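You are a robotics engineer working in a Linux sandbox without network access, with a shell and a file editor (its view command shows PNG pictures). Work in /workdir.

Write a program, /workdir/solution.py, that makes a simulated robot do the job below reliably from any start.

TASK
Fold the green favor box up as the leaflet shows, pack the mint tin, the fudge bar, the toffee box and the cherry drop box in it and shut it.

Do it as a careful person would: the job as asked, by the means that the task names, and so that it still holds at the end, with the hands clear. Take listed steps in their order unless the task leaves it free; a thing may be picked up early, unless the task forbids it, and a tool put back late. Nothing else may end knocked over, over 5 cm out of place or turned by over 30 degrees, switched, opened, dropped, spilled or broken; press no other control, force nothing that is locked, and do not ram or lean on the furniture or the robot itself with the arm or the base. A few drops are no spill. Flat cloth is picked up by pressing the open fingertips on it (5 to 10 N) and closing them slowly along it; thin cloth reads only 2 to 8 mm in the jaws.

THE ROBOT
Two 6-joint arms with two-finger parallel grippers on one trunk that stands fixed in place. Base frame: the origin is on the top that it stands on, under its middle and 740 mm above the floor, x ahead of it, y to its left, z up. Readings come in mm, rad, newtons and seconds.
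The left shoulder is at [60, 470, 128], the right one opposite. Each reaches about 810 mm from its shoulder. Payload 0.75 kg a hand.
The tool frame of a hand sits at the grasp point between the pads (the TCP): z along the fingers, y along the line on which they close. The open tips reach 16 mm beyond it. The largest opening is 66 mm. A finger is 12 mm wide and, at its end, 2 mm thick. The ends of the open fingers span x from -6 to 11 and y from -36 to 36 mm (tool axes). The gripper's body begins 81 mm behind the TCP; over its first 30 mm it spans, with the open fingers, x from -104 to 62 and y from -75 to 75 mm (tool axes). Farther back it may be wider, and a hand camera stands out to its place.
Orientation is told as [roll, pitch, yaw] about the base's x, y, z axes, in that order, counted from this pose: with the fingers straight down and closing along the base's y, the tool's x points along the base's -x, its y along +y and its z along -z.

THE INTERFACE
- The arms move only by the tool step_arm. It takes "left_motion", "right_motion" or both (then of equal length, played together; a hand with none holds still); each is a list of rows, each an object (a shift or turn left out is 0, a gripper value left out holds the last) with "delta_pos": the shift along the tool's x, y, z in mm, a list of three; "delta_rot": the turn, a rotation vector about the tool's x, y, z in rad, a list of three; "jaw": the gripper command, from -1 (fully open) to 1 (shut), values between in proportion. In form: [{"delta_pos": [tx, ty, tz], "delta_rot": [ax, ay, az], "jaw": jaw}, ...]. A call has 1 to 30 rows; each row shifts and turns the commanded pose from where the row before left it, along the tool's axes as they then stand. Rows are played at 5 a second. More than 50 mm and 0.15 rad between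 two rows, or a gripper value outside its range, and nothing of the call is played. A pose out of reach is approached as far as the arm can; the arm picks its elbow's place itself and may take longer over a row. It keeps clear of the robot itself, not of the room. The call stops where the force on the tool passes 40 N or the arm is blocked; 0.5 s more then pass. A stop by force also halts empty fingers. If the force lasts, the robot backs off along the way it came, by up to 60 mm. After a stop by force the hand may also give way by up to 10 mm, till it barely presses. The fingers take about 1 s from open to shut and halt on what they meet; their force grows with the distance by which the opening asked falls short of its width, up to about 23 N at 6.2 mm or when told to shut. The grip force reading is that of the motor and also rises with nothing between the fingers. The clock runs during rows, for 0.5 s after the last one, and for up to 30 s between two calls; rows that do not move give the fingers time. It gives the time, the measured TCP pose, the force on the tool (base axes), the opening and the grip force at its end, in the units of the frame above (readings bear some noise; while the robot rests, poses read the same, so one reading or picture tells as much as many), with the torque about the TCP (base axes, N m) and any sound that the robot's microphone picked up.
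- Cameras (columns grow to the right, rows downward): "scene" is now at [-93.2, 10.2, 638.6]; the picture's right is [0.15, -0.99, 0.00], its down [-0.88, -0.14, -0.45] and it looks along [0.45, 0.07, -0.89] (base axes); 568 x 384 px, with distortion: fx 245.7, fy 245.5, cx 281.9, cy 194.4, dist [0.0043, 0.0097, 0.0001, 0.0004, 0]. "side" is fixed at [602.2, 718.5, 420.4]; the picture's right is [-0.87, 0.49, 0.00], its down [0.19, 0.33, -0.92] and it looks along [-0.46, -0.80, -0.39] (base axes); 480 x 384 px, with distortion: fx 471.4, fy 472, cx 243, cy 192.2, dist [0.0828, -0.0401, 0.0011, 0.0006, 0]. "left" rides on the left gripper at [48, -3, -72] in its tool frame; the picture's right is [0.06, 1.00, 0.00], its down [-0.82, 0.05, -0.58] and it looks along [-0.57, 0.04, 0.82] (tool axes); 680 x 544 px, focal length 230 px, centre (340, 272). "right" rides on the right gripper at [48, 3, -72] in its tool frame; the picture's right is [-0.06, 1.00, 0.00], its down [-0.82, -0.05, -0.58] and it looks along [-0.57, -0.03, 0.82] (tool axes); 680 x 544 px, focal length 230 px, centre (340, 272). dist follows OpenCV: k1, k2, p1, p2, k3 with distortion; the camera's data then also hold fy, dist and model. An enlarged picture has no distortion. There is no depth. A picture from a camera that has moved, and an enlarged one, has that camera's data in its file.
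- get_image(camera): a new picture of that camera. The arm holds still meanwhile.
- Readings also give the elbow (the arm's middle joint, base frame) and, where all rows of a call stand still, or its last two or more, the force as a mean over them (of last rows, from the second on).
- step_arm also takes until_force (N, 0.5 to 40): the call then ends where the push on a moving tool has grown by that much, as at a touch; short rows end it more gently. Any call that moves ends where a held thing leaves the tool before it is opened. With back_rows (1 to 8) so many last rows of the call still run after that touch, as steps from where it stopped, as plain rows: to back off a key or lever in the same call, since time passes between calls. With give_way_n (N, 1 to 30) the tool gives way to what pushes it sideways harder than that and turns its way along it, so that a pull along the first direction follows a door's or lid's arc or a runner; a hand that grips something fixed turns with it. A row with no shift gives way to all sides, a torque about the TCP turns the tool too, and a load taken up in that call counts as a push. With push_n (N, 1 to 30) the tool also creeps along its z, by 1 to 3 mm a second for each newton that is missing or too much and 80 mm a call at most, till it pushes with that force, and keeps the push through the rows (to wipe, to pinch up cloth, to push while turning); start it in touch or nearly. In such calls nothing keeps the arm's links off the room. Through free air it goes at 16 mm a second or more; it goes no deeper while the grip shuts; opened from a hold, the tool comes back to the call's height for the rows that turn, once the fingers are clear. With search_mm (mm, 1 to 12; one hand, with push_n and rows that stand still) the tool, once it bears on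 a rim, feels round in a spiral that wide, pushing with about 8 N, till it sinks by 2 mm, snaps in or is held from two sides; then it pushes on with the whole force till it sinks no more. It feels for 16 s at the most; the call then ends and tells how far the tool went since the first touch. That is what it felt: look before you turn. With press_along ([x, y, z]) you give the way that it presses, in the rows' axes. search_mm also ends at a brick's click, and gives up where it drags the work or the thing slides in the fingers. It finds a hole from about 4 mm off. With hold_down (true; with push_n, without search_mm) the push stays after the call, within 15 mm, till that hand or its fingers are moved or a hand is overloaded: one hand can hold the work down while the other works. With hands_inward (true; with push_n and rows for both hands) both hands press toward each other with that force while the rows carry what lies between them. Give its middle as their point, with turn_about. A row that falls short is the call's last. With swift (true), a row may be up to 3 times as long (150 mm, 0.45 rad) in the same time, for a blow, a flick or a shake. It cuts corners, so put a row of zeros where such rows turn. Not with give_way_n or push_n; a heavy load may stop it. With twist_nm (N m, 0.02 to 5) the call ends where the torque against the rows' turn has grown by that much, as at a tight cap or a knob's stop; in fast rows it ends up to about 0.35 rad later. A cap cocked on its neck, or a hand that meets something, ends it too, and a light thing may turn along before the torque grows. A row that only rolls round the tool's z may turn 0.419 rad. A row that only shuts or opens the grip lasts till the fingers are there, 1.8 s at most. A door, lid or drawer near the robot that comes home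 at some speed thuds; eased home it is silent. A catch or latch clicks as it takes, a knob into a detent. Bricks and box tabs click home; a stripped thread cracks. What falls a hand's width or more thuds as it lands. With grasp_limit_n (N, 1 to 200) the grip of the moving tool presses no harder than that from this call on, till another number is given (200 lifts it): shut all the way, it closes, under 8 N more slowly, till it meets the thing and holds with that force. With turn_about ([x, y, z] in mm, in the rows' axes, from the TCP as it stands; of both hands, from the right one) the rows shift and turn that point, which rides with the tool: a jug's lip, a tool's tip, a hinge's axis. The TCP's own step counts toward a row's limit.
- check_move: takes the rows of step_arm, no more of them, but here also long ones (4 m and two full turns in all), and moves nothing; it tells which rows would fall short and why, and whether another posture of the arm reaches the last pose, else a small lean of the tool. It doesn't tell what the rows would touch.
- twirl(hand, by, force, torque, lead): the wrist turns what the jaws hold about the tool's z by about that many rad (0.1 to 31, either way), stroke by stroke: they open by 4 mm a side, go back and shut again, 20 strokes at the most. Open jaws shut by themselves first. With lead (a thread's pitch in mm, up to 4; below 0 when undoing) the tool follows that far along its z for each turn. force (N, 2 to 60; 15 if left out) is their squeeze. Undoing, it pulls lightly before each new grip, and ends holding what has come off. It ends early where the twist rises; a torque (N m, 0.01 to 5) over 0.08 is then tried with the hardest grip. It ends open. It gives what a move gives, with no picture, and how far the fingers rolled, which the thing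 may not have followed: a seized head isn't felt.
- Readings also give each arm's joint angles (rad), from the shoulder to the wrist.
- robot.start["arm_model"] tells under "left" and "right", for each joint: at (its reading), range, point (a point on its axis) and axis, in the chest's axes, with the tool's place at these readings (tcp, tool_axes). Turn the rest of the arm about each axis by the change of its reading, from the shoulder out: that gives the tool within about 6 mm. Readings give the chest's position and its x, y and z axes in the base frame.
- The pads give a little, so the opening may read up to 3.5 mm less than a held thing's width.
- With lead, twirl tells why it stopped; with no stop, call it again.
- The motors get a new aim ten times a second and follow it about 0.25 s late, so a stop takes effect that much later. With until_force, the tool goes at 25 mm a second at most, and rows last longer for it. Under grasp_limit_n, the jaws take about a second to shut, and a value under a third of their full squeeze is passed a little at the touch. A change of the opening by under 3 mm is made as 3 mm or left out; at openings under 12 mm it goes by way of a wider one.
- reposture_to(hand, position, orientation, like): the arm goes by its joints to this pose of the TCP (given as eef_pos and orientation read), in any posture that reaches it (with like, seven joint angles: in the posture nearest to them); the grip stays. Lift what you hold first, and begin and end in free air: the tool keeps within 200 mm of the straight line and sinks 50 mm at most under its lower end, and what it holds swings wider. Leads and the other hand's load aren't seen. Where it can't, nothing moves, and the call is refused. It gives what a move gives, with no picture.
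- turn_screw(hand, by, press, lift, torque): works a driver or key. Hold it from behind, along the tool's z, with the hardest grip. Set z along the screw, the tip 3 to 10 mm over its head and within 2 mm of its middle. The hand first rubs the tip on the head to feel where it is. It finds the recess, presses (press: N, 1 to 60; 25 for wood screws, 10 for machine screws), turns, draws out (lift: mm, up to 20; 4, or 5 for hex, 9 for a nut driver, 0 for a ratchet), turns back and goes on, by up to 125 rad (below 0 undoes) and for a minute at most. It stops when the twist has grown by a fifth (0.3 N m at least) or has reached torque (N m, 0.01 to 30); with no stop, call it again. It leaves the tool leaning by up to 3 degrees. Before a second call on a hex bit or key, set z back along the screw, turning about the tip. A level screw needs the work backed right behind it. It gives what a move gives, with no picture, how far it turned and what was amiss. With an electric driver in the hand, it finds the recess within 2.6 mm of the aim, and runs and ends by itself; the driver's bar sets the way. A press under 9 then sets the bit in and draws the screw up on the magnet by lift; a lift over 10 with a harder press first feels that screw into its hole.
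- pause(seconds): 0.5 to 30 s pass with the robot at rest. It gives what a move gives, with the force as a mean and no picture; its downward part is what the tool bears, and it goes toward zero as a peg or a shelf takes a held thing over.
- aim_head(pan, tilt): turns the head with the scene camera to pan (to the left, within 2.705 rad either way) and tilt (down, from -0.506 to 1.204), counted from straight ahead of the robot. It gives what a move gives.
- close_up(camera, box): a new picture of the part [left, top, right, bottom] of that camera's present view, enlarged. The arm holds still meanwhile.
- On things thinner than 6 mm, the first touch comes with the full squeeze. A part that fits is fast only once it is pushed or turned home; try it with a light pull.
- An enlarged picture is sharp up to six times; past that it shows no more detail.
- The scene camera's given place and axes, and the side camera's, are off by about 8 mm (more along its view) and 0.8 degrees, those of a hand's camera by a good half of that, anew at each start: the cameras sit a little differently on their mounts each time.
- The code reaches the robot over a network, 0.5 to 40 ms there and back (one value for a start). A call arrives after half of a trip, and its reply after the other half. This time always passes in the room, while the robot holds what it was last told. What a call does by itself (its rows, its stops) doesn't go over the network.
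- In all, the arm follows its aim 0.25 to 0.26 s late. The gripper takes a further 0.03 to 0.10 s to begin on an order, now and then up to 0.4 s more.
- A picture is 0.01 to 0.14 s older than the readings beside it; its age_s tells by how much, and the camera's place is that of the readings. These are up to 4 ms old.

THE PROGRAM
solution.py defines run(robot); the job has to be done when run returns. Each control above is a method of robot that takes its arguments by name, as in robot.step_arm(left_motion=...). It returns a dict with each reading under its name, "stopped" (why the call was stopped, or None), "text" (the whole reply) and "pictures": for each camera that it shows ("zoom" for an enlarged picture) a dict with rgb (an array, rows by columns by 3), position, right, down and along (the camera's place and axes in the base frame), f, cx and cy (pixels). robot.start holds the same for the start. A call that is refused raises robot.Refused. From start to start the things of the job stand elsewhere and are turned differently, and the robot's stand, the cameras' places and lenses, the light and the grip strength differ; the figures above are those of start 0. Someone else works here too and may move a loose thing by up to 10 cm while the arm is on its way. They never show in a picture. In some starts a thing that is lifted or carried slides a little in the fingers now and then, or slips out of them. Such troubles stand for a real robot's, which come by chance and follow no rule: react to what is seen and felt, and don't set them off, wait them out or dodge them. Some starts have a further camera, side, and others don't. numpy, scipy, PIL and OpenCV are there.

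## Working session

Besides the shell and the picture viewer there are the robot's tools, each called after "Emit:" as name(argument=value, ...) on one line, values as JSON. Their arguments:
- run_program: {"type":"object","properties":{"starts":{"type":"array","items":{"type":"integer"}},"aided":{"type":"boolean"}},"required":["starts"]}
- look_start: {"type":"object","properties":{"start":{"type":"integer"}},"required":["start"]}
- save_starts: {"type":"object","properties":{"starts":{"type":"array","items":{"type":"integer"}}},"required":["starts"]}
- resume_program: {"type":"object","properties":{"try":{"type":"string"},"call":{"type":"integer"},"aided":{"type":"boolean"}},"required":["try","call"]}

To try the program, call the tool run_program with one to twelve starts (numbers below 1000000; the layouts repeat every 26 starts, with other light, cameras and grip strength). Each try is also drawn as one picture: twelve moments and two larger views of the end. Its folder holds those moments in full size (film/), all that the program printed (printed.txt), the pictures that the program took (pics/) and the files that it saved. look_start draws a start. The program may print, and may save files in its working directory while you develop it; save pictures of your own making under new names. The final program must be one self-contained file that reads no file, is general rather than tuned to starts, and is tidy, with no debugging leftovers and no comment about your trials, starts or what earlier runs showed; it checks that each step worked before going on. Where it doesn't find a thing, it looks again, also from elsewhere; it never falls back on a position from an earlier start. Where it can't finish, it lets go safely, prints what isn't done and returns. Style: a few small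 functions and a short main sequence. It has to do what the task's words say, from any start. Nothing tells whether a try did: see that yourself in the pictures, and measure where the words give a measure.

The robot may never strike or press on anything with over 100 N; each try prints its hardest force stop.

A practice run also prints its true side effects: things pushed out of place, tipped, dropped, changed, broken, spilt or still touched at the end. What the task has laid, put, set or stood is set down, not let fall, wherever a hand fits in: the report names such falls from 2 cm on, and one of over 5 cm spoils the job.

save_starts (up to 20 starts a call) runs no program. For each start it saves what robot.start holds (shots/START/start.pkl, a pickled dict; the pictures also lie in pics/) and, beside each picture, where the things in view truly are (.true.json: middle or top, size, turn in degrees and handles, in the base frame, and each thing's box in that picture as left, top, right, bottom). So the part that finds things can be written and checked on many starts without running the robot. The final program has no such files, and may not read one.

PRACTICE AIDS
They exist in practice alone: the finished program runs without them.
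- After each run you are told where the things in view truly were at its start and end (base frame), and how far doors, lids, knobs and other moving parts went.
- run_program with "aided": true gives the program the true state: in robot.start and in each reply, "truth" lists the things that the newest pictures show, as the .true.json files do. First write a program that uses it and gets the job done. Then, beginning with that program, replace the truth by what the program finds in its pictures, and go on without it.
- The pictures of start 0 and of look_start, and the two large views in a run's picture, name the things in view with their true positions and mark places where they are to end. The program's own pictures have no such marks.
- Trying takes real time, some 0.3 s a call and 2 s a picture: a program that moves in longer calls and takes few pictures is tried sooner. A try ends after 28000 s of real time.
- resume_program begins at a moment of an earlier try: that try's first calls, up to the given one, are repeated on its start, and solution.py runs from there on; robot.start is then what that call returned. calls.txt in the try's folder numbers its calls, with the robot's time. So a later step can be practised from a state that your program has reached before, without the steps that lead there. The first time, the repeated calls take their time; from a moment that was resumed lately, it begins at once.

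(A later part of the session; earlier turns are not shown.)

Emit:
run_program(starts=[46,56,57,58,59,60,61,62,63,64,65,66])

```text
start 46: the program ran to its end; ended at 801 s after 540 calls; force stops 0; side effects: none; picture: runs/075_start46/film.png
truly, at the start (base frame, mm): green favor box middle [162.0, 11.0, 2.0], turned 81.0 degrees; mint tin middle [122.0, -286.0, 9.0], turned -12.0 degrees; green favor box inside top [158.0, 11.0, 3.0], turned 81.0 degrees; fudge bar middle [245.0, -244.0, 9.0], turned -134.0 degrees; toffee box middle [2.0, 231.0, 9.0], turned -23.0 degrees; cherry drop box middle [134.0, 340.0, 9.0], turned -162.0 degrees; green favor box left front ear middle [222.0, -114.0, 2.0], turned to -0.0 degrees (shut 90.0, open 0.0); green favor box front wall middle [241.0, -2.0, 2.0], turned to 0.0 degrees (shut 90.0, open 0.0); green favor box left outer wall middle [143.0, -108.0, 2.0], turned to -0.0 degrees (shut 90.0, open 0.0); green favor box left wall top middle [139.0, -137.0, 2.0], turned to 0.0 degrees (shut 90.0, open 0.0); green favor box right front ear middle [258.0, 110.0, 2.0], turned to -0.0 degrees (shut 90.0, open 0.0); green favor box left inner wall middle [134.0, -166.0, 2.0], turned to 0.0 degrees (shut 90.0, open 0.0); green favor box right inner wall middle [190.0, 188.0, 2.0], turned to 0.0 degrees (shut 90.0, open 0.0); green favor box right wall top middle [186.0, 159.0, 2.0], turned to 0.0 degrees (shut 90.0, open 0.0); green favor box right outer wall middle [181.0, 129.0, 2.0], turned to -0.0 degrees (shut 90.0, open 0.0); green favor box left back ear middle [66.0, -89.0, 2.0], turned to 0.0 degrees (shut 90.0, open 0.0)
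truly, at the end (base frame, mm): green favor box middle [235.0, 4.0, 2.0], turned -95.0 degrees; mint tin middle [263.0, -45.0, 12.0], turned -95.0 degrees; green favor box inside top [239.0, 4.0, 3.0], turned -95.0 degrees; fudge bar middle [272.0, 35.0, 12.0], turned -95.0 degrees; toffee box middle [229.0, 47.0, 12.0], turned 85.0 degrees; cherry drop box middle [220.0, -30.0, 12.0], turned -94.0 degrees; green favor box left wall top middle [242.0, 94.0, 55.0], turned to 90.0 degrees (shut 90.0, open 0.0); green favor box right wall top middle [227.0, -86.0, 55.0], turned to 90.0 degrees (shut 90.0, open 0.0); green favor box left outer wall middle [243.0, 97.0, 28.0], turned to 89.5 degrees (shut 90.0, open 0.0); green favor box left back ear middle [272.0, 92.0, 26.0], turned to 89.5 degrees (shut 90.0, open 0.0); green favor box left inner wall middle [242.0, 90.0, 29.0], turned to 89.2 degrees (shut 90.0, open 0.0); green favor box left lid wing middle [242.0, 86.0, 33.0], turned to 88.8 degrees (shut 90.0, open 0.0); green favor box right back ear middle [257.0, -88.0, 26.0], turned to 89.5 degrees (shut 90.0, open 0.0); green favor box left front ear middle [212.0, 97.0, 27.0], turned to 89.5 degrees (shut 90.0, open 0.0); green favor box right outer wall middle [227.0, -89.0, 28.0], turned to 89.5 degrees (shut 90.0, open 0.0); green favor box right inner wall middle [228.0, -82.0, 29.0], turned to 89.2 degrees (shut 90.0, open 0.0)
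truly, parts that move: green favor box left front ear turns from 90 (shut) to 0 (open) degrees: -0 at the start, -58.7 to 153.7 on the way, 89.5 at the end; green favor box front wall turns from 90 (shut) to 0 (open) degrees: 0 at the start, 0 to 154.8 on the way, 89.1 at the end; green favor box left outer wall turns from 90 (shut) to 0 (open) degrees: -0 at the start, -0.1 to 90.5 on the way, 89.5 at the end; green favor box left wall top turns from 90 (shut) to 0 (open) degrees: 0 at the start, 0 to 98.7 on the way, 90 at the end; green favor box right front ear turns from 90 (shut) to 0 (open) degrees: -0 at the start, -58.7 to 156.2 on the way, 89.5 at the end; green favor box left inner wall turns from 90 (shut) to 0 (open) degrees: 0 at the start, 0 to 100.4 on the way, 89.2 at the end; green favor box right inner wall turns from 90 (shut) to 0 (open) degrees: 0 at the start, 0 to 101.7 on the way, 89.2 at the end; green favor box right wall top turns from 90 (shut) to 0 (open) degrees: 0 at the start, 0 to 98.7 on the way, 90 at the end
Trouble: the fudge bar is not where it was
Trouble: a move was stopped: stopped in row 1 (left hand): the held thing left the tool; the commanded pose is now the measured one
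Trouble: the cherry drop box had to be drawn clear first
The box is folded, packed and shut.

start 56: the program ran to its end; ended at 809 s after 543 calls; force stops 0; side effects: none; picture: runs/075_start56/film.png
truly, at the start (base frame, mm): green favor box middle [177.0, -7.0, 2.0], turned 73.0 degrees; mint tin middle [242.0, -267.0, 9.0], turned 24.0 degrees; green favor box inside top [173.0, -6.0, 3.0], turned 73.0 degrees; fudge bar middle [23.0, -182.0, 9.0], turned -178.0 degrees; toffee box middle [217.0, 301.0, 9.0], turned 11.0 degrees; cherry drop box middle [102.0, 346.0, 9.0], turned 11.0 degrees; green favor box front wall middle [254.0, -30.0, 2.0], turned to 0.0 degrees (shut 90.0, open 0.0); green favor box right inner wall middle [228.0, 165.0, 2.0], turned to 0.0 degrees (shut 90.0, open 0.0); green favor box left front ear middle [220.0, -138.0, 2.0], turned to -0.0 degrees (shut 90.0, open 0.0); green favor box right front ear middle [285.0, 79.0, 2.0], turned to -0.0 degrees (shut 90.0, open 0.0); green favor box right wall top middle [220.0, 137.0, 2.0], turned to 0.0 degrees (shut 90.0, open 0.0); green favor box right outer wall middle [211.0, 108.0, 2.0], turned to -0.0 degrees (shut 90.0, open 0.0); green favor box left outer wall middle [143.0, -122.0, 2.0], turned to -0.0 degrees (shut 90.0, open 0.0); green favor box left wall top middle [134.0, -150.0, 2.0], turned to 0.0 degrees (shut 90.0, open 0.0); green favor box right back ear middle [133.0, 125.0, 2.0], turned to 0.0 degrees (shut 90.0, open 0.0); green favor box left inner wall middle [126.0, -178.0, 2.0], turned to 0.0 degrees (shut 90.0, open 0.0)
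truly, at the end (base frame, mm): green favor box middle [245.0, -1.0, 2.0], turned -93.0 degrees; mint tin middle [274.0, -46.0, 12.0], turned 88.0 degrees; green favor box inside top [249.0, -1.0, 3.0], turned -93.0 degrees; fudge bar middle [281.0, 33.0, 12.0], turned 87.0 degrees; toffee box middle [236.0, 41.0, 12.0], turned 87.0 degrees; cherry drop box middle [230.0, -39.0, 12.0], turned 88.0 degrees; green favor box left wall top middle [249.0, 89.0, 55.0], turned to 89.5 degrees (shut 90.0, open 0.0); green favor box right wall top middle [240.0, -91.0, 55.0], turned to 88.8 degrees (shut 90.0, open 0.0); green favor box left outer wall middle [249.0, 92.0, 28.0], turned to 89.5 degrees (shut 90.0, open 0.0); green favor box left back ear middle [279.0, 87.0, 26.0], turned to 89.5 degrees (shut 90.0, open 0.0); green favor box right back ear middle [270.0, -93.0, 26.0], turned to 89.5 degrees (shut 90.0, open 0.0); green favor box right outer wall middle [240.0, -95.0, 28.0], turned to 89.5 degrees (shut 90.0, open 0.0); green favor box left inner wall middle [248.0, 85.0, 29.0], turned to 89.7 degrees (shut 90.0, open 0.0); green favor box left lid wing middle [248.0, 81.0, 33.0], turned to 88.8 degrees (shut 90.0, open 0.0); green favor box right inner wall middle [241.0, -87.0, 29.0], turned to 90.4 degrees (shut 90.0, open 0.0); green favor box right lid wing middle [241.0, -83.0, 33.0], turned to 88.8 degrees (shut 90.0, open 0.0)
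truly, parts that move: green favor box front wall turns from 90 (shut) to 0 (open) degrees: 0 at the start, 0 to 156.5 on the way, 89.1 at the end; green favor box right inner wall turns from 90 (shut) to 0 (open) degrees: 0 at the start, 0 to 109 on the way, 90.4 at the end; green favor box left front ear turns from 90 (shut) to 0 (open) degrees: -0 at the start, -64 to 152.7 on the way, 89.5 at the end; green favor box right front ear turns from 90 (shut) to 0 (open) degrees: -0 at the start, -64 to 159.3 on the way, 89.5 at the end; green favor box right wall top turns from 90 (shut) to 0 (open) degrees: 0 at the start, 0 to 97.8 on the way, 88.8 at the end; green favor box right outer wall turns from 90 (shut) to 0 (open) degrees: -0 at the start, -0 to 90.5 on the way, 89.5 at the end; green favor box left outer wall turns from 90 (shut) to 0 (open) degrees: -0 at the start, -0 to 90.5 on the way, 89.5 at the end; green favor box left wall top turns from 90 (shut) to 0 (open) degrees: 0 at the start, 0 to 98.2 on the way, 89.5 at the end
Trouble: a move was stopped: stopped in row 3 (right hand): the held thing left the tool; the commanded pose is now the measured one
Trouble: the cherry drop box had to be drawn clear first
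The box is folded, packed and shut.

start 57: the program ran to its end; ended at 764 s after 507 calls; force stops 0; side effects: none; picture: runs/075_start57/film.png
truly, at the start (base frame, mm): green favor box middle [274.0, 98.0, 2.0], turned 115.0 degrees; mint tin middle [182.0, -308.0, 9.0], turned 54.0 degrees; green favor box inside top [271.0, 96.0, 3.0], turned 115.0 degrees; fudge bar middle [301.0, -346.0, 9.0], turned -158.0 degrees; toffee box middle [295.0, 372.0, 9.0], turned -5.0 degrees; cherry drop box middle [77.0, 316.0, 9.0], turned 61.0 degrees; green favor box left inner wall middle [351.0, -64.0, 2.0], turned to 0.0 degrees (shut 90.0, open 0.0); green favor box left wall top middle [338.0, -37.0, 2.0], turned to 0.0 degrees (shut 90.0, open 0.0); green favor box left outer wall middle [326.0, -10.0, 2.0], turned to -0.0 degrees (shut 90.0, open 0.0); green favor box left front ear middle [394.0, 30.0, 2.0], turned to -0.0 degrees (shut 90.0, open 0.0); green favor box left back ear middle [251.0, -38.0, 2.0], turned to 0.0 degrees (shut 90.0, open 0.0); green favor box right front ear middle [297.0, 235.0, 2.0], turned to -0.0 degrees (shut 90.0, open 0.0); green favor box left lid wing middle [173.0, -62.0, 2.0], turned to 0.0 degrees (shut 90.0, open 0.0); green favor box front wall middle [347.0, 133.0, 2.0], turned to 0.0 degrees (shut 90.0, open 0.0); green favor box back wall middle [201.0, 64.0, 2.0], turned to -0.0 degrees (shut 90.0, open 0.0); green favor box right outer wall middle [223.0, 207.0, 2.0], turned to -0.0 degrees (shut 90.0, open 0.0)
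truly, at the end (base frame, mm): green favor box middle [244.0, 3.0, 2.0], turned -93.0 degrees; mint tin middle [274.0, -43.0, 12.0], turned 88.0 degrees; green favor box inside top [248.0, 3.0, 3.0], turned -93.0 degrees; fudge bar middle [280.0, 38.0, 12.0], turned -93.0 degrees; toffee box middle [234.0, 46.0, 12.0], turned -93.0 degrees; cherry drop box middle [230.0, -36.0, 12.0], turned 88.0 degrees; green favor box left wall top middle [248.0, 94.0, 55.0], turned to 88.0 degrees (shut 90.0, open 0.0); green favor box right wall top middle [240.0, -87.0, 55.0], turned to 89.7 degrees (shut 90.0, open 0.0); green favor box left outer wall middle [249.0, 97.0, 28.0], turned to 89.5 degrees (shut 90.0, open 0.0); green favor box left back ear middle [278.0, 92.0, 26.0], turned to 89.5 degrees (shut 90.0, open 0.0); green favor box left inner wall middle [248.0, 90.0, 29.0], turned to 91.2 degrees (shut 90.0, open 0.0); green favor box left lid wing middle [248.0, 86.0, 33.0], turned to 88.8 degrees (shut 90.0, open 0.0); green favor box right back ear middle [269.0, -88.0, 26.0], turned to 89.5 degrees (shut 90.0, open 0.0); green favor box right outer wall middle [239.0, -90.0, 28.0], turned to 89.5 degrees (shut 90.0, open 0.0); green favor box left front ear middle [217.0, 95.0, 27.0], turned to 89.5 degrees (shut 90.0, open 0.0); green favor box right inner wall middle [240.0, -83.0, 29.0], turned to 89.5 degrees (shut 90.0, open 0.0)
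truly, parts that move: green favor box left inner wall turns from 90 (shut) to 0 (open) degrees: 0 at the start, 0 to 109.8 on the way, 91.2 at the end; green favor box left wall top turns from 90 (shut) to 0 (open) degrees: 0 at the start, 0 to 99.2 on the way, 88 at the end; green favor box left outer wall turns from 90 (shut) to 0 (open) degrees: -0 at the start, -0 to 90.5 on the way, 89.5 at the end; green favor box left front ear turns from 90 (shut) to 0 (open) degrees: -0 at the start, -13.2 to 153 on the way, 89.5 at the end; green favor box left back ear turns from 90 (shut) to 0 (open) degrees: 0 at the start, -40.9 to 153.2 on the way, 89.5 at the end; green favor box right front ear turns from 90 (shut) to 0 (open) degrees: -0 at the start, -13.2 to 152.2 on the way, 89.5 at the end; green favor box left lid wing turns from 90 (shut) to 0 (open) degrees: 0 at the start, 0 to 111.9 on the way, 88.8 at the end; green favor box front wall turns from 90 (shut) to 0 (open) degrees: 0 at the start, 0 to 141 on the way, 89 at the end
Trouble: the cherry drop box had to be drawn clear first
The box is folded, packed and shut.

start 58: the program ran to its end; ended at 880 s after 630 calls; force stops 0; side effects: none; picture: runs/075_start58/film.png
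truly, at the start (base frame, mm): green favor box middle [222.0, -75.0, 2.0], turned 74.0 degrees; mint tin middle [228.0, -429.0, 9.0], turned 20.0 degrees; green favor box inside top [218.0, -73.0, 3.0], turned 74.0 degrees; fudge bar middle [77.0, -267.0, 9.0], turned -157.0 degrees; toffee box middle [188.0, 369.0, 9.0], turned -25.0 degrees; cherry drop box middle [167.0, 226.0, 9.0], turned -78.0 degrees; green favor box right front ear middle [329.0, 13.0, 2.0], turned to -0.0 degrees (shut 90.0, open 0.0); green favor box right wall top middle [263.0, 70.0, 2.0], turned to 0.0 degrees (shut 90.0, open 0.0); green favor box right outer wall middle [255.0, 41.0, 2.0], turned to -0.0 degrees (shut 90.0, open 0.0); green favor box right inner wall middle [271.0, 98.0, 2.0], turned to 0.0 degrees (shut 90.0, open 0.0); green favor box front wall middle [299.0, -97.0, 2.0], turned to 0.0 degrees (shut 90.0, open 0.0); green favor box left front ear middle [267.0, -205.0, 2.0], turned to -0.0 degrees (shut 90.0, open 0.0); green favor box right back ear middle [177.0, 56.0, 2.0], turned to 0.0 degrees (shut 90.0, open 0.0); green favor box left outer wall middle [189.0, -190.0, 2.0], turned to -0.0 degrees (shut 90.0, open 0.0); green favor box left wall top middle [181.0, -219.0, 2.0], turned to 0.0 degrees (shut 90.0, open 0.0); green favor box left inner wall middle [173.0, -247.0, 2.0], turned to 0.0 degrees (shut 90.0, open 0.0)
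truly, at the end (base frame, mm): green favor box middle [236.0, -6.0, 2.0], turned -94.0 degrees; mint tin middle [265.0, -55.0, 12.0], turned 86.0 degrees; green favor box inside top [240.0, -6.0, 3.0], turned -94.0 degrees; fudge bar middle [274.0, 23.0, 12.0], turned -94.0 degrees; toffee box middle [231.0, 36.0, 12.0], turned -94.0 degrees; cherry drop box middle [223.0, -43.0, 12.0], turned -94.0 degrees; green favor box right wall top middle [229.0, -96.0, 55.0], turned to 89.4 degrees (shut 90.0, open 0.0); green favor box left wall top middle [243.0, 84.0, 55.0], turned to 87.9 degrees (shut 90.0, open 0.0); green favor box right back ear middle [259.0, -98.0, 26.0], turned to 89.5 degrees (shut 90.0, open 0.0); green favor box right outer wall middle [229.0, -99.0, 28.0], turned to 89.5 degrees (shut 90.0, open 0.0); green favor box left outer wall middle [244.0, 87.0, 28.0], turned to 89.5 degrees (shut 90.0, open 0.0); green favor box left back ear middle [273.0, 82.0, 26.0], turned to 89.5 degrees (shut 90.0, open 0.0); green favor box right inner wall middle [230.0, -92.0, 29.0], turned to 89.8 degrees (shut 90.0, open 0.0); green favor box right lid wing middle [230.0, -88.0, 33.0], turned to 88.8 degrees (shut 90.0, open 0.0); green favor box left inner wall middle [243.0, 80.0, 29.0], turned to 91.3 degrees (shut 90.0, open 0.0); green favor box left lid wing middle [243.0, 76.0, 33.0], turned to 88.8 degrees (shut 90.0, open 0.0)
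truly, parts that move: green favor box right front ear turns from 90 (shut) to 0 (open) degrees: -0 at the start, -35.7 to 157.3 on the way, 89.5 at the end; green favor box right wall top turns from 90 (shut) to 0 (open) degrees: 0 at the start, 0 to 98.4 on the way, 89.4 at the end; green favor box right outer wall turns from 90 (shut) to 0 (open) degrees: -0 at the start, -0 to 90.5 on the way, 89.5 at the end; green favor box right inner wall turns from 90 (shut) to 0 (open) degrees: 0 at the start, 0 to 110 on the way, 89.8 at the end; green favor box front wall turns from 90 (shut) to 0 (open) degrees: 0 at the start, 0 to 148.6 on the way, 89.1 at the end; green favor box left front ear turns from 90 (shut) to 0 (open) degrees: -0 at the start, -35.7 to 152.8 on the way, 89.5 at the end; green favor box right back ear turns from 90 (shut) to 0 (open) degrees: 0 at the start, -68.7 to 153 on the way, 89.5 at the end; green favor box left outer wall turns from 90 (shut) to 0 (open) degrees: -0 at the start, -0 to 90.5 on the way, 89.5 at the end
Trouble: the toffee box had to be drawn clear first
Trouble: the mint tin had to be drawn clear first
Trouble: the fudge bar is not where it was
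The box is folded, packed and shut.

start 59: the program ran to its end; ended at 840 s after 586 calls; force stops 0; side effects: none; picture: runs/075_start59/film.png
truly, at the start (base frame, mm): green favor box middle [220.0, -121.0, 2.0], turned 85.0 degrees; mint tin middle [80.0, -299.0, 9.0], turned 0.0 degrees; green favor box inside top [216.0, -121.0, 3.0], turned 85.0 degrees; fudge bar middle [235.0, -371.0, 9.0], turned -94.0 degrees; toffee box middle [225.0, 150.0, 9.0], turned 79.0 degrees; cherry drop box middle [113.0, 320.0, 9.0], turned 68.0 degrees; green favor box left front ear middle [289.0, -241.0, 2.0], turned to -0.0 degrees (shut 90.0, open 0.0); green favor box left inner wall middle [205.0, -300.0, 2.0], turned to 0.0 degrees (shut 90.0, open 0.0); green favor box left wall top middle [207.0, -271.0, 2.0], turned to 0.0 degrees (shut 90.0, open 0.0); green favor box left outer wall middle [210.0, -241.0, 2.0], turned to -0.0 degrees (shut 90.0, open 0.0); green favor box left back ear middle [131.0, -228.0, 2.0], turned to 0.0 degrees (shut 90.0, open 0.0); green favor box front wall middle [300.0, -128.0, 2.0], turned to 0.0 degrees (shut 90.0, open 0.0); green favor box back wall middle [139.0, -114.0, 2.0], turned to -0.0 degrees (shut 90.0, open 0.0); green favor box left lid wing middle [51.0, -208.0, 2.0], turned to 0.0 degrees (shut 90.0, open 0.0)
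truly, at the end (base frame, mm): green favor box middle [240.0, 1.0, 2.0], turned -94.0 degrees; mint tin middle [268.0, -48.0, 12.0], turned -94.0 degrees; green favor box inside top [244.0, 0.0, 3.0], turned -94.0 degrees; fudge bar middle [277.0, 32.0, 12.0], turned -94.0 degrees; toffee box middle [234.0, 42.0, 12.0], turned 85.0 degrees; cherry drop box middle [225.0, -36.0, 12.0], turned 86.0 degrees; green favor box left wall top middle [246.0, 91.0, 55.0], turned to 89.5 degrees (shut 90.0, open 0.0); green favor box right wall top middle [233.0, -89.0, 55.0], turned to 89.9 degrees (shut 90.0, open 0.0); green favor box right back ear middle [263.0, -91.0, 26.0], turned to 89.5 degrees (shut 90.0, open 0.0); green favor box left outer wall middle [247.0, 94.0, 28.0], turned to 89.5 degrees (shut 90.0, open 0.0); green favor box right outer wall middle [233.0, -93.0, 28.0], turned to 89.5 degrees (shut 90.0, open 0.0); green favor box left back ear middle [276.0, 88.0, 26.0], turned to 89.5 degrees (shut 90.0, open 0.0); green favor box left inner wall middle [246.0, 87.0, 29.0], turned to 89.8 degrees (shut 90.0, open 0.0); green favor box left lid wing middle [246.0, 83.0, 33.0], turned to 88.8 degrees (shut 90.0, open 0.0); green favor box right inner wall middle [233.0, -85.0, 29.0], turned to 89.4 degrees (shut 90.0, open 0.0); green favor box right lid wing middle [234.0, -81.0, 33.0], turned to 88.8 degrees (shut 90.0, open 0.0)
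truly, parts that move: green favor box left front ear turns from 90 (shut) to 0 (open) degrees: -0 at the start, -38.4 to 154 on the way, 89.5 at the end; green favor box left inner wall turns from 90 (shut) to 0 (open) degrees: 0 at the start, 0 to 100 on the way, 89.8 at the end; green favor box left wall top turns from 90 (shut) to 0 (open) degrees: 0 at the start, 0 to 99.1 on the way, 89.5 at the end; green favor box left outer wall turns from 90 (shut) to 0 (open) degrees: -0 at the start, -0 to 90.5 on the way, 89.5 at the end; green favor box left back ear turns from 90 (shut) to 0 (open) degrees: 0 at the start, -37.2 to 150.4 on the way, 89.5 at the end; green favor box front wall turns from 90 (shut) to 0 (open) degrees: 0 at the start, 0 to 149.3 on the way, 89.1 at the end; green favor box back wall turns from 90 (shut) to 0 (open) degrees: -0 at the start, -0.2 to 157.6 on the way, 91.4 at the end; green favor box left lid wing turns from 90 (shut) to 0 (open) degrees: 0 at the start, -0.9 to 111 on the way, 88.8 at the end
Trouble: the mint tin had to be drawn clear first
Trouble: the cherry drop box had to be drawn clear first
Trouble: a move was stopped: stopped in row 6 (left hand): the held thing left the tool; the commanded pose is now the measured one
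The box is folded, packed and shut.

start 60: the program ran to its end; ended at 812 s after 584 calls; force stops 0; side effects: none; picture: runs/075_start60/film.png
truly, at the start (base frame, mm): green favor box middle [201.0, 6.0, 2.0], turned 121.0 degrees; mint tin middle [87.0, -304.0, 9.0], turned 114.0 degrees; green favor box inside top [197.0, 4.0, 3.0], turned 121.0 degrees; fudge bar middle [207.0, -342.0, 9.0], turned -148.0 degrees; toffee box middle [214.0, 378.0, 9.0], turned -158.0 degrees; cherry drop box middle [81.0, 330.0, 9.0], turned -154.0 degrees; green favor box left front ear middle [326.0, -52.0, 2.0], turned to -0.0 degrees (shut 90.0, open 0.0); green favor box left wall top middle [277.0, -123.0, 2.0], turned to 0.0 degrees (shut 90.0, open 0.0); green favor box left inner wall middle [292.0, -148.0, 2.0], turned to 0.0 degrees (shut 90.0, open 0.0); green favor box left outer wall middle [262.0, -98.0, 2.0], turned to -0.0 degrees (shut 90.0, open 0.0); green favor box left back ear middle [190.0, -132.0, 2.0], turned to 0.0 degrees (shut 90.0, open 0.0); green favor box front wall middle [270.0, 47.0, 2.0], turned to 0.0 degrees (shut 90.0, open 0.0); green favor box back wall middle [131.0, -35.0, 2.0], turned to -0.0 degrees (shut 90.0, open 0.0); green favor box right front ear middle [211.0, 144.0, 2.0], turned to -0.0 degrees (shut 90.0, open 0.0); green favor box left lid wing middle [114.0, -163.0, 2.0], turned to 0.0 degrees (shut 90.0, open 0.0); green favor box lid middle [63.0, -75.0, 2.0], turned to -0.0 degrees (shut 90.0, open 0.0)
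truly, at the end (base frame, mm): green favor box middle [247.0, -1.0, 2.0], turned -95.0 degrees; mint tin middle [275.0, -49.0, 12.0], turned 85.0 degrees; green favor box inside top [251.0, -1.0, 3.0], turned -95.0 degrees; fudge bar middle [285.0, 32.0, 12.0], turned -95.0 degrees; toffee box middle [242.0, 42.0, 12.0], turned -96.0 degrees; cherry drop box middle [232.0, -40.0, 12.0], turned -94.0 degrees; green favor box left wall top middle [255.0, 89.0, 54.0], turned to 91.6 degrees (shut 90.0, open 0.0); green favor box right wall top middle [239.0, -90.0, 55.0], turned to 89.8 degrees (shut 90.0, open 0.0); green favor box left outer wall middle [255.0, 93.0, 28.0], turned to 89.5 degrees (shut 90.0, open 0.0); green favor box left back ear middle [285.0, 86.0, 26.0], turned to 89.5 degrees (shut 90.0, open 0.0); green favor box left inner wall middle [255.0, 85.0, 28.0], turned to 87.6 degrees (shut 90.0, open 0.0); green favor box left lid wing middle [254.0, 81.0, 33.0], turned to 88.8 degrees (shut 90.0, open 0.0); green favor box left front ear middle [224.0, 92.0, 27.0], turned to 89.5 degrees (shut 90.0, open 0.0); green favor box right back ear middle [269.0, -93.0, 26.0], turned to 89.5 degrees (shut 90.0, open 0.0); green favor box right outer wall middle [239.0, -94.0, 28.0], turned to 89.5 degrees (shut 90.0, open 0.0); green favor box right inner wall middle [239.0, -87.0, 29.0], turned to 89.5 degrees (shut 90.0, open 0.0)
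truly, parts that move: green favor box left front ear turns from 90 (shut) to 0 (open) degrees: -0 at the start, -33.7 to 154.7 on the way, 89.5 at the end; green favor box left wall top turns from 90 (shut) to 0 (open) degrees: 0 at the start, 0 to 99.2 on the way, 91.6 at the end; green favor box left inner wall turns from 90 (shut) to 0 (open) degrees: 0 at the start, 0 to 100.6 on the way, 87.6 at the end; green favor box left outer wall turns from 90 (shut) to 0 (open) degrees: -0 at the start, -0 to 90.5 on the way, 89.5 at the end; green favor box left back ear turns from 90 (shut) to 0 (open) degrees: 0 at the start, -41.2 to 150 on the way, 89.5 at the end; green favor box front wall turns from 90 (shut) to 0 (open) degrees: 0 at the start, 0 to 148.1 on the way, 89 at the end; green favor box back wall turns from 90 (shut) to 0 (open) degrees: -0 at the start, -0.4 to 159.4 on the way, 91.4 at the end; green favor box right front ear turns from 90 (shut) to 0 (open) degrees: -0 at the start, -33.7 to 152.4 on the way, 89.5 at the end
Trouble: the toffee box had to be drawn clear first
Trouble: the mint tin had to be drawn clear first
Trouble: the cherry drop box had to be drawn clear first
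The box is folded, packed and shut.

start 61: the program ran to its end; ended at 804 s after 558 calls; force stops 0; side effects: none; picture: runs/075_start61/film.png
truly, at the start (base frame, mm): green favor box middle [269.0, 13.0, 2.0], turned 121.0 degrees; mint tin middle [238.0, -232.0, 9.0], turned 65.0 degrees; green favor box inside top [266.0, 11.0, 3.0], turned 121.0 degrees; fudge bar middle [90.0, -223.0, 9.0], turned -95.0 degrees; toffee box middle [221.0, 365.0, 9.0], turned 8.0 degrees; cherry drop box middle [71.0, 149.0, 9.0], turned -143.0 degrees; green favor box left inner wall middle [360.0, -141.0, 2.0], turned to 0.0 degrees (shut 90.0, open 0.0); green favor box left wall top middle [346.0, -116.0, 2.0], turned to 0.0 degrees (shut 90.0, open 0.0); green favor box left outer wall middle [330.0, -91.0, 2.0], turned to -0.0 degrees (shut 90.0, open 0.0); green favor box left back ear middle [259.0, -125.0, 2.0], turned to 0.0 degrees (shut 90.0, open 0.0); green favor box left front ear middle [395.0, -44.0, 2.0], turned to -0.0 degrees (shut 90.0, open 0.0); green favor box right front ear middle [279.0, 151.0, 2.0], turned to -0.0 degrees (shut 90.0, open 0.0); green favor box right outer wall middle [208.0, 116.0, 2.0], turned to -0.0 degrees (shut 90.0, open 0.0); green favor box right wall top middle [193.0, 142.0, 2.0], turned to 0.0 degrees (shut 90.0, open 0.0); green favor box right inner wall middle [178.0, 167.0, 2.0], turned to 0.0 degrees (shut 90.0, open 0.0); green favor box front wall middle [338.0, 54.0, 2.0], turned to 0.0 degrees (shut 90.0, open 0.0)
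truly, at the end (base frame, mm): green favor box middle [246.0, 2.0, 2.0], turned -91.0 degrees; mint tin middle [277.0, -43.0, 12.0], turned 89.0 degrees; green favor box inside top [250.0, 2.0, 3.0], turned -91.0 degrees; fudge bar middle [281.0, 36.0, 12.0], turned -91.0 degrees; toffee box middle [238.0, 49.0, 12.0], turned -91.0 degrees; cherry drop box middle [233.0, -34.0, 12.0], turned -91.0 degrees; green favor box left wall top middle [248.0, 92.0, 55.0], turned to 89.9 degrees (shut 90.0, open 0.0); green favor box right wall top middle [244.0, -88.0, 55.0], turned to 90.0 degrees (shut 90.0, open 0.0); green favor box left outer wall middle [248.0, 95.0, 28.0], turned to 89.5 degrees (shut 90.0, open 0.0); green favor box left back ear middle [278.0, 91.0, 26.0], turned to 89.5 degrees (shut 90.0, open 0.0); green favor box left inner wall middle [248.0, 88.0, 29.0], turned to 89.4 degrees (shut 90.0, open 0.0); green favor box left lid wing middle [248.0, 84.0, 33.0], turned to 88.8 degrees (shut 90.0, open 0.0); green favor box right back ear middle [274.0, -89.0, 26.0], turned to 89.5 degrees (shut 90.0, open 0.0); green favor box right outer wall middle [244.0, -92.0, 28.0], turned to 89.5 degrees (shut 90.0, open 0.0); green favor box left front ear middle [217.0, 93.0, 27.0], turned to 89.5 degrees (shut 90.0, open 0.0); green favor box right inner wall middle [244.0, -85.0, 29.0], turned to 89.2 degrees (shut 90.0, open 0.0)
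truly, parts that move: green favor box left inner wall turns from 90 (shut) to 0 (open) degrees: 0 at the start, 0 to 109 on the way, 89.4 at the end; green favor box left wall top turns from 90 (shut) to 0 (open) degrees: 0 at the start, 0 to 99.2 on the way, 89.9 at the end; green favor box left outer wall turns from 90 (shut) to 0 (open) degrees: -0 at the start, -0 to 90.5 on the way, 89.5 at the end; green favor box left back ear turns from 90 (shut) to 0 (open) degrees: 0 at the start, -41.5 to 150.8 on the way, 89.5 at the end; green favor box left front ear turns from 90 (shut) to 0 (open) degrees: -0 at the start, -20.1 to 155.2 on the way, 89.5 at the end; green favor box right front ear turns from 90 (shut) to 0 (open) degrees: -0 at the start, -20.1 to 148.2 on the way, 89.5 at the end; green favor box right outer wall turns from 90 (shut) to 0 (open) degrees: -0 at the start, -0 to 90.5 on the way, 89.5 at the end; green favor box right wall top turns from 90 (shut) to 0 (open) degrees: 0 at the start, 0 to 98.7 on the way, 90 at the end
Trouble: the toffee box is not where it was
Trouble: the toffee box had to be drawn clear first
The box is folded, packed and shut.

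start 62: the program ran to its end; ended at 777 s after 522 calls; force stops 0; side effects: none; picture: runs/075_start62/film.png
truly, at the start (base frame, mm): green favor box middle [243.0, -31.0, 2.0], turned 58.0 degrees; mint tin middle [171.0, -289.0, 9.0], turned -143.0 degrees; green favor box inside top [240.0, -29.0, 3.0], turned 58.0 degrees; fudge bar middle [345.0, -277.0, 9.0], turned 113.0 degrees; toffee box middle [321.0, 225.0, 9.0], turned 58.0 degrees; cherry drop box middle [86.0, 277.0, 9.0], turned 73.0 degrees; green favor box right inner wall middle [339.0, 121.0, 2.0], turned to 0.0 degrees (shut 90.0, open 0.0); green favor box right wall top middle [323.0, 96.0, 2.0], turned to 0.0 degrees (shut 90.0, open 0.0); green favor box right outer wall middle [307.0, 71.0, 2.0], turned to -0.0 degrees (shut 90.0, open 0.0); green favor box right front ear middle [370.0, 23.0, 2.0], turned to -0.0 degrees (shut 90.0, open 0.0); green favor box right back ear middle [237.0, 107.0, 2.0], turned to 0.0 degrees (shut 90.0, open 0.0); green favor box left front ear middle [249.0, -169.0, 2.0], turned to -0.0 degrees (shut 90.0, open 0.0); green favor box front wall middle [311.0, -74.0, 2.0], turned to 0.0 degrees (shut 90.0, open 0.0); green favor box left outer wall middle [179.0, -132.0, 2.0], turned to -0.0 degrees (shut 90.0, open 0.0); green favor box left wall top middle [163.0, -158.0, 2.0], turned to 0.0 degrees (shut 90.0, open 0.0); green favor box right lid wing middle [161.0, 140.0, 2.0], turned to 0.0 degrees (shut 90.0, open 0.0)
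truly, at the end (base frame, mm): green favor box middle [234.0, 4.0, 2.0], turned -92.0 degrees; mint tin middle [264.0, -39.0, 12.0], turned -92.0 degrees; green favor box inside top [238.0, 3.0, 3.0], turned -92.0 degrees; fudge bar middle [270.0, 39.0, 12.0], turned 88.0 degrees; toffee box middle [227.0, 47.0, 12.0], turned 88.0 degrees; cherry drop box middle [220.0, -32.0, 12.0], turned 88.0 degrees; green favor box left wall top middle [237.0, 94.0, 55.0], turned to 89.2 degrees (shut 90.0, open 0.0); green favor box right wall top middle [231.0, -87.0, 55.0], turned to 89.4 degrees (shut 90.0, open 0.0); green favor box left outer wall middle [238.0, 97.0, 28.0], turned to 89.5 degrees (shut 90.0, open 0.0); green favor box left back ear middle [267.0, 93.0, 26.0], turned to 89.5 degrees (shut 90.0, open 0.0); green favor box left inner wall middle [237.0, 90.0, 29.0], turned to 90.1 degrees (shut 90.0, open 0.0); green favor box left lid wing middle [237.0, 86.0, 34.0], turned to 88.7 degrees (shut 90.0, open 0.0); green favor box right back ear middle [260.0, -88.0, 26.0], turned to 89.5 degrees (shut 90.0, open 0.0); green favor box right outer wall middle [231.0, -90.0, 28.0], turned to 89.5 degrees (shut 90.0, open 0.0); green favor box left front ear middle [207.0, 95.0, 27.0], turned to 89.5 degrees (shut 90.0, open 0.0); green favor box right inner wall middle [231.0, -83.0, 29.0], turned to 89.9 degrees (shut 90.0, open 0.0)
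truly, parts that move: green favor box right inner wall turns from 90 (shut) to 0 (open) degrees: 0 at the start, 0 to 110.3 on the way, 89.9 at the end; green favor box right wall top turns from 90 (shut) to 0 (open) degrees: 0 at the start, 0 to 98.6 on the way, 89.4 at the end; green favor box right outer wall turns from 90 (shut) to 0 (open) degrees: -0 at the start, -0 to 90.5 on the way, 89.5 at the end; green favor box right front ear turns from 90 (shut) to 0 (open) degrees: -0 at the start, -27.9 to 150.5 on the way, 89.5 at the end; green favor box right back ear turns from 90 (shut) to 0 (open) degrees: 0 at the start, -70.4 to 153.5 on the way, 89.5 at the end; green favor box left front ear turns from 90 (shut) to 0 (open) degrees: -0 at the start, -27.9 to 153.9 on the way, 89.5 at the end; green favor box front wall turns from 90 (shut) to 0 (open) degrees: 0 at the start, 0 to 146.8 on the way, 89 at the end; green favor box left outer wall turns from 90 (shut) to 0 (open) degrees: -0 at the start, -0 to 90.5 on the way, 89.5 at the end
The box is folded, packed and shut.

start 63: the program ran to its end; ended at 768 s after 516 calls; force stops 0; side effects: none; picture: runs/075_start63/film.png
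truly, at the start (base frame, mm): green favor box middle [264.0, -20.0, 2.0], turned 66.0 degrees; mint tin middle [285.0, -310.0, 9.0], turned -92.0 degrees; green favor box inside top [260.0, -18.0, 3.0], turned 66.0 degrees; fudge bar middle [313.0, -438.0, 9.0], turned -135.0 degrees; toffee box middle [54.0, 249.0, 9.0], turned -58.0 degrees; cherry drop box middle [202.0, 362.0, 9.0], turned -98.0 degrees; green favor box right outer wall middle [312.0, 90.0, 2.0], turned to -0.0 degrees (shut 90.0, open 0.0); green favor box right front ear middle [382.0, 52.0, 2.0], turned to -0.0 degrees (shut 90.0, open 0.0); green favor box right wall top middle [325.0, 117.0, 2.0], turned to 0.0 degrees (shut 90.0, open 0.0); green favor box right inner wall middle [336.0, 144.0, 2.0], turned to 0.0 degrees (shut 90.0, open 0.0); green favor box left front ear middle [290.0, -156.0, 2.0], turned to -0.0 degrees (shut 90.0, open 0.0); green favor box right back ear middle [237.0, 116.0, 2.0], turned to 0.0 degrees (shut 90.0, open 0.0); green favor box front wall middle [337.0, -53.0, 2.0], turned to 0.0 degrees (shut 90.0, open 0.0); green favor box back wall middle [190.0, 13.0, 2.0], turned to -0.0 degrees (shut 90.0, open 0.0); green favor box left outer wall middle [215.0, -130.0, 2.0], turned to -0.0 degrees (shut 90.0, open 0.0); green favor box left wall top middle [203.0, -157.0, 2.0], turned to 0.0 degrees (shut 90.0, open 0.0)
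truly, at the end (base frame, mm): green favor box middle [243.0, -1.0, 2.0], turned -94.0 degrees; mint tin middle [271.0, -46.0, 12.0], turned -94.0 degrees; green favor box inside top [247.0, -2.0, 3.0], turned -94.0 degrees; fudge bar middle [280.0, 32.0, 12.0], turned -94.0 degrees; toffee box middle [237.0, 39.0, 12.0], turned -94.0 degrees; cherry drop box middle [229.0, -38.0, 12.0], turned -93.0 degrees; green favor box left wall top middle [249.0, 88.0, 55.0], turned to 89.2 degrees (shut 90.0, open 0.0); green favor box right wall top middle [236.0, -91.0, 55.0], turned to 90.0 degrees (shut 90.0, open 0.0); green favor box left outer wall middle [250.0, 92.0, 28.0], turned to 89.5 degrees (shut 90.0, open 0.0); green favor box right back ear middle [266.0, -94.0, 26.0], turned to 89.5 degrees (shut 90.0, open 0.0); green favor box left back ear middle [279.0, 86.0, 26.0], turned to 89.5 degrees (shut 90.0, open 0.0); green favor box right outer wall middle [235.0, -95.0, 28.0], turned to 89.5 degrees (shut 90.0, open 0.0); green favor box left inner wall middle [249.0, 85.0, 29.0], turned to 90.0 degrees (shut 90.0, open 0.0); green favor box left lid wing middle [249.0, 81.0, 34.0], turned to 88.7 degrees (shut 90.0, open 0.0); green favor box right lid wing middle [236.0, -84.0, 34.0], turned to 88.7 degrees (shut 90.0, open 0.0); green favor box right inner wall middle [236.0, -88.0, 29.0], turned to 89.3 degrees (shut 90.0, open 0.0)
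truly, parts that move: green favor box right outer wall turns from 90 (shut) to 0 (open) degrees: -0 at the start, -0 to 90.5 on the way, 89.5 at the end; green favor box right front ear turns from 90 (shut) to 0 (open) degrees: -0 at the start, -25 to 153.5 on the way, 89.5 at the end; green favor box right wall top turns from 90 (shut) to 0 (open) degrees: 0 at the start, 0 to 98.7 on the way, 90 at the end; green favor box right inner wall turns from 90 (shut) to 0 (open) degrees: 0 at the start, 0 to 109.8 on the way, 89.3 at the end; green favor box left front ear turns from 90 (shut) to 0 (open) degrees: -0 at the start, -25 to 155.1 on the way, 89.5 at the end; green favor box right back ear turns from 90 (shut) to 0 (open) degrees: 0 at the start, -73.4 to 152.4 on the way, 89.5 at the end; green favor box front wall turns from 90 (shut) to 0 (open) degrees: 0 at the start, 0 to 145.2 on the way, 89.2 at the end; green favor box back wall turns from 90 (shut) to 0 (open) degrees: -0 at the start, -0 to 159.4 on the way, 91.2 at the end
Trouble: the cherry drop box had to be drawn clear first
The box is folded, packed and shut.

start 64: the program ran to its end; ended at 771 s after 512 calls; force stops 0; side effects: none; picture: runs/075_start64/film.png
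truly, at the start (base frame, mm): green favor box middle [173.0, -8.0, 2.0], turned 87.0 degrees; mint tin middle [201.0, -425.0, 9.0], turned 142.0 degrees; green favor box inside top [169.0, -8.0, 3.0], turned 87.0 degrees; fudge bar middle [297.0, -240.0, 9.0], turned 105.0 degrees; toffee box middle [62.0, 280.0, 9.0], turned 73.0 degrees; cherry drop box middle [237.0, 323.0, 9.0], turned -154.0 degrees; green favor box right front ear middle [258.0, 101.0, 2.0], turned to -0.0 degrees (shut 90.0, open 0.0); green favor box left front ear middle [247.0, -125.0, 2.0], turned to -0.0 degrees (shut 90.0, open 0.0); green favor box right inner wall middle [182.0, 171.0, 2.0], turned to 0.0 degrees (shut 90.0, open 0.0); green favor box right wall top middle [180.0, 141.0, 2.0], turned to 0.0 degrees (shut 90.0, open 0.0); green favor box right outer wall middle [179.0, 112.0, 2.0], turned to -0.0 degrees (shut 90.0, open 0.0); green favor box left wall top middle [166.0, -158.0, 2.0], turned to 0.0 degrees (shut 90.0, open 0.0); green favor box left outer wall middle [167.0, -128.0, 2.0], turned to -0.0 degrees (shut 90.0, open 0.0); green favor box left inner wall middle [165.0, -187.0, 2.0], turned to 0.0 degrees (shut 90.0, open 0.0); green favor box front wall middle [253.0, -12.0, 2.0], turned to 0.0 degrees (shut 90.0, open 0.0); green favor box left back ear middle [89.0, -118.0, 2.0], turned to 0.0 degrees (shut 90.0, open 0.0)
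truly, at the end (base frame, mm): green favor box middle [238.0, 1.0, 2.0], turned -92.0 degrees; mint tin middle [268.0, -45.0, 12.0], turned -92.0 degrees; green favor box inside top [242.0, 1.0, 3.0], turned -92.0 degrees; fudge bar middle [275.0, 38.0, 12.0], turned 88.0 degrees; toffee box middle [231.0, 44.0, 12.0], turned 87.0 degrees; cherry drop box middle [226.0, -37.0, 12.0], turned -92.0 degrees; green favor box left wall top middle [242.0, 91.0, 55.0], turned to 89.1 degrees (shut 90.0, open 0.0); green favor box right wall top middle [234.0, -89.0, 55.0], turned to 88.0 degrees (shut 90.0, open 0.0); green favor box left outer wall middle [242.0, 94.0, 28.0], turned to 89.5 degrees (shut 90.0, open 0.0); green favor box left back ear middle [272.0, 89.0, 26.0], turned to 89.5 degrees (shut 90.0, open 0.0); green favor box left inner wall middle [242.0, 87.0, 29.0], turned to 90.1 degrees (shut 90.0, open 0.0); green favor box right back ear middle [264.0, -91.0, 26.0], turned to 89.5 degrees (shut 90.0, open 0.0); green favor box left lid wing middle [242.0, 83.0, 33.0], turned to 88.8 degrees (shut 90.0, open 0.0); green favor box right outer wall middle [234.0, -93.0, 28.0], turned to 89.5 degrees (shut 90.0, open 0.0); green favor box left front ear middle [211.0, 92.0, 27.0], turned to 89.5 degrees (shut 90.0, open 0.0); green favor box right inner wall middle [234.0, -86.0, 29.0], turned to 91.3 degrees (shut 90.0, open 0.0)
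truly, parts that move: green favor box right front ear turns from 90 (shut) to 0 (open) degrees: -0 at the start, -52.2 to 155.3 on the way, 89.5 at the end; green favor box left front ear turns from 90 (shut) to 0 (open) degrees: -0 at the start, -52.2 to 155.1 on the way, 89.5 at the end; green favor box right inner wall turns from 90 (shut) to 0 (open) degrees: 0 at the start, 0 to 109.8 on the way, 91.3 at the end; green favor box right wall top turns from 90 (shut) to 0 (open) degrees: 0 at the start, 0 to 99.2 on the way, 88 at the end; green favor box right outer wall turns from 90 (shut) to 0 (open) degrees: -0 at the start, -0 to 90.5 on the way, 89.5 at the end; green favor box left wall top turns from 90 (shut) to 0 (open) degrees: 0 at the start, 0 to 99.2 on the way, 89.1 at the end; green favor box left outer wall turns from 90 (shut) to 0 (open) degrees: -0 at the start, -0 to 90.5 on the way, 89.5 at the end; green favor box left inner wall turns from 90 (shut) to 0 (open) degrees: 0 at the start, 0 to 109.1 on the way, 90.1 at the end
Trouble: the mint tin had to be drawn clear first
The box is folded, packed and shut.

start 65: the program ran to its end; ended at 857 s after 611 calls; force stops 0; side effects: none; picture: runs/075_start65/film.png
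truly, at the start (base frame, mm): green favor box middle [226.0, -41.0, 2.0], turned 56.0 degrees; mint tin middle [203.0, -439.0, 9.0], turned -61.0 degrees; green favor box inside top [223.0, -39.0, 3.0], turned 56.0 degrees; fudge bar middle [126.0, -285.0, 9.0], turned 114.0 degrees; toffee box middle [197.0, 299.0, 9.0], turned -112.0 degrees; cherry drop box middle [301.0, 239.0, 9.0], turned -131.0 degrees; green favor box right inner wall middle [327.0, 107.0, 2.0], turned to 0.0 degrees (shut 90.0, open 0.0); green favor box right wall top middle [311.0, 83.0, 2.0], turned to 0.0 degrees (shut 90.0, open 0.0); green favor box right outer wall middle [294.0, 58.0, 2.0], turned to -0.0 degrees (shut 90.0, open 0.0); green favor box right front ear middle [356.0, 8.0, 2.0], turned to -0.0 degrees (shut 90.0, open 0.0); green favor box right back ear middle [225.0, 97.0, 2.0], turned to 0.0 degrees (shut 90.0, open 0.0); green favor box front wall middle [293.0, -86.0, 2.0], turned to 0.0 degrees (shut 90.0, open 0.0); green favor box left front ear middle [228.0, -179.0, 2.0], turned to -0.0 degrees (shut 90.0, open 0.0); green favor box right lid wing middle [151.0, 133.0, 2.0], turned to 0.0 degrees (shut 90.0, open 0.0); green favor box back wall middle [160.0, 5.0, 2.0], turned to -0.0 degrees (shut 90.0, open 0.0); green favor box left outer wall middle [159.0, -140.0, 2.0], turned to -0.0 degrees (shut 90.0, open 0.0)
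truly, at the end (base frame, mm): green favor box middle [234.0, -2.0, 2.0], turned -92.0 degrees; mint tin middle [264.0, -47.0, 12.0], turned -92.0 degrees; green favor box inside top [238.0, -2.0, 3.0], turned -92.0 degrees; fudge bar middle [271.0, 34.0, 12.0], turned 88.0 degrees; toffee box middle [227.0, 42.0, 12.0], turned -91.0 degrees; cherry drop box middle [223.0, -37.0, 12.0], turned -92.0 degrees; green favor box left wall top middle [238.0, 88.0, 55.0], turned to 87.9 degrees (shut 90.0, open 0.0); green favor box right wall top middle [230.0, -92.0, 54.0], turned to 91.2 degrees (shut 90.0, open 0.0); green favor box left outer wall middle [238.0, 92.0, 28.0], turned to 89.5 degrees (shut 90.0, open 0.0); green favor box left back ear middle [267.0, 87.0, 26.0], turned to 89.5 degrees (shut 90.0, open 0.0); green favor box right back ear middle [260.0, -93.0, 26.0], turned to 89.5 degrees (shut 90.0, open 0.0); green favor box right outer wall middle [230.0, -95.0, 28.0], turned to 89.5 degrees (shut 90.0, open 0.0); green favor box left inner wall middle [237.0, 85.0, 29.0], turned to 91.3 degrees (shut 90.0, open 0.0); green favor box left lid wing middle [237.0, 81.0, 34.0], turned to 88.7 degrees (shut 90.0, open 0.0); green favor box right lid wing middle [230.0, -84.0, 34.0], turned to 88.7 degrees (shut 90.0, open 0.0); green favor box right inner wall middle [231.0, -88.0, 28.0], turned to 88.0 degrees (shut 90.0, open 0.0)
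truly, parts that move: green favor box right inner wall turns from 90 (shut) to 0 (open) degrees: 0 at the start, 0 to 110 on the way, 88 at the end; green favor box right wall top turns from 90 (shut) to 0 (open) degrees: 0 at the start, 0 to 98.9 on the way, 91.2 at the end; green favor box right outer wall turns from 90 (shut) to 0 (open) degrees: -0 at the start, -0 to 90.5 on the way, 89.5 at the end; green favor box right front ear turns from 90 (shut) to 0 (open) degrees: -0 at the start, -26.6 to 153.9 on the way, 89.5 at the end; green favor box right back ear turns from 90 (shut) to 0 (open) degrees: 0 at the start, -70.3 to 151.7 on the way, 89.5 at the end; green favor box front wall turns from 90 (shut) to 0 (open) degrees: 0 at the start, 0 to 145.8 on the way, 89 at the end; green favor box left front ear turns from 90 (shut) to 0 (open) degrees: -0 at the start, -26.6 to 151.6 on the way, 89.5 at the end; green favor box right lid wing turns from 90 (shut) to 0 (open) degrees: 0 at the start, -1.6 to 110.5 on the way, 88.7 at the end
Trouble: the mint tin had to be drawn clear first
Trouble: a move was stopped: stopped in row 7 (left hand): the held thing left the tool; the commanded pose is now the measured one
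Trouble: the toffee box had to be drawn clear first
The box is folded, packed and shut.

start 66: the program ran to its end; ended at 776 s after 509 calls; force stops 0; side effects: none; picture: runs/075_start66/film.png
truly, at the start (base frame, mm): green favor box middle [171.0, -24.0, 2.0], turned 108.0 degrees; mint tin middle [301.0, -195.0, 9.0], turned 86.0 degrees; green favor box inside top [167.0, -25.0, 3.0], turned 108.0 degrees; fudge bar middle [280.0, -336.0, 9.0], turned -74.0 degrees; toffee box middle [115.0, 265.0, 9.0], turned 100.0 degrees; cherry drop box middle [-1.0, 216.0, 9.0], turned -46.0 degrees; green favor box left front ear middle [281.0, -107.0, 2.0], turned to -0.0 degrees (shut 90.0, open 0.0); green favor box left inner wall middle [226.0, -194.0, 2.0], turned to 0.0 degrees (shut 90.0, open 0.0); green favor box left wall top middle [217.0, -166.0, 2.0], turned to 0.0 degrees (shut 90.0, open 0.0); green favor box left outer wall middle [208.0, -138.0, 2.0], turned to -0.0 degrees (shut 90.0, open 0.0); green favor box front wall middle [247.0, 1.0, 2.0], turned to -0.0 degrees (shut 90.0, open 0.0); green favor box right front ear middle [211.0, 109.0, 2.0], turned to -0.0 degrees (shut 90.0, open 0.0); green favor box right outer wall middle [133.0, 90.0, 2.0], turned to 0.0 degrees (shut 90.0, open 0.0); green favor box right wall top middle [124.0, 119.0, 2.0], turned to 0.0 degrees (shut 90.0, open 0.0); green favor box left back ear middle [131.0, -156.0, 2.0], turned to 0.0 degrees (shut 90.0, open 0.0); green favor box right inner wall middle [115.0, 146.0, 2.0], turned to 0.0 degrees (shut 90.0, open 0.0)
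truly, at the end (base frame, mm): green favor box middle [236.0, 2.0, 2.0], turned -94.0 degrees; mint tin middle [265.0, -45.0, 12.0], turned 86.0 degrees; green favor box inside top [240.0, 2.0, 3.0], turned -94.0 degrees; fudge bar middle [273.0, 33.0, 12.0], turned -94.0 degrees; toffee box middle [231.0, 44.0, 12.0], turned 87.0 degrees; cherry drop box middle [223.0, -35.0, 12.0], turned -94.0 degrees; green favor box left wall top middle [242.0, 92.0, 55.0], turned to 89.5 degrees (shut 90.0, open 0.0); green favor box right wall top middle [230.0, -88.0, 55.0], turned to 88.5 degrees (shut 90.0, open 0.0); green favor box left outer wall middle [243.0, 95.0, 28.0], turned to 89.5 degrees (shut 90.0, open 0.0); green favor box left back ear middle [272.0, 90.0, 26.0], turned to 89.5 degrees (shut 90.0, open 0.0); green favor box left inner wall middle [242.0, 88.0, 29.0], turned to 89.7 degrees (shut 90.0, open 0.0); green favor box right back ear middle [260.0, -90.0, 26.0], turned to 89.5 degrees (shut 90.0, open 0.0); green favor box left lid wing middle [242.0, 84.0, 33.0], turned to 88.7 degrees (shut 90.0, open 0.0); green favor box right outer wall middle [230.0, -91.0, 28.0], turned to 89.5 degrees (shut 90.0, open 0.0); green favor box left front ear middle [211.0, 94.0, 27.0], turned to 89.5 degrees (shut 90.0, open 0.0); green favor box right inner wall middle [230.0, -84.0, 29.0], turned to 90.8 degrees (shut 90.0, open 0.0)
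truly, parts that move: green favor box left front ear turns from 90 (shut) to 0 (open) degrees: -0 at the start, -33.2 to 153.6 on the way, 89.5 at the end; green favor box left inner wall turns from 90 (shut) to 0 (open) degrees: 0 at the start, 0 to 109.9 on the way, 89.7 at the end; green favor box left wall top turns from 90 (shut) to 0 (open) degrees: 0 at the start, 0 to 99.1 on the way, 89.5 at the end; green favor box left outer wall turns from 90 (shut) to 0 (open) degrees: -0 at the start, -0 to 90.5 on the way, 89.5 at the end; green favor box front wall turns from 90 (shut) to 0 (open) degrees: -0 at the start, -0 to 148 on the way, 89 at the end; green favor box right front ear turns from 90 (shut) to 0 (open) degrees: -0 at the start, -33.2 to 154.2 on the way, 89.5 at the end; green favor box right outer wall turns from 90 (shut) to 0 (open) degrees: 0 at the start, 0 to 90.5 on the way, 89.5 at the end; green favor box right wall top turns from 90 (shut) to 0 (open) degrees: 0 at the start, 0 to 99.1 on the way, 88.5 at the end
The box is folded, packed and shut.
```

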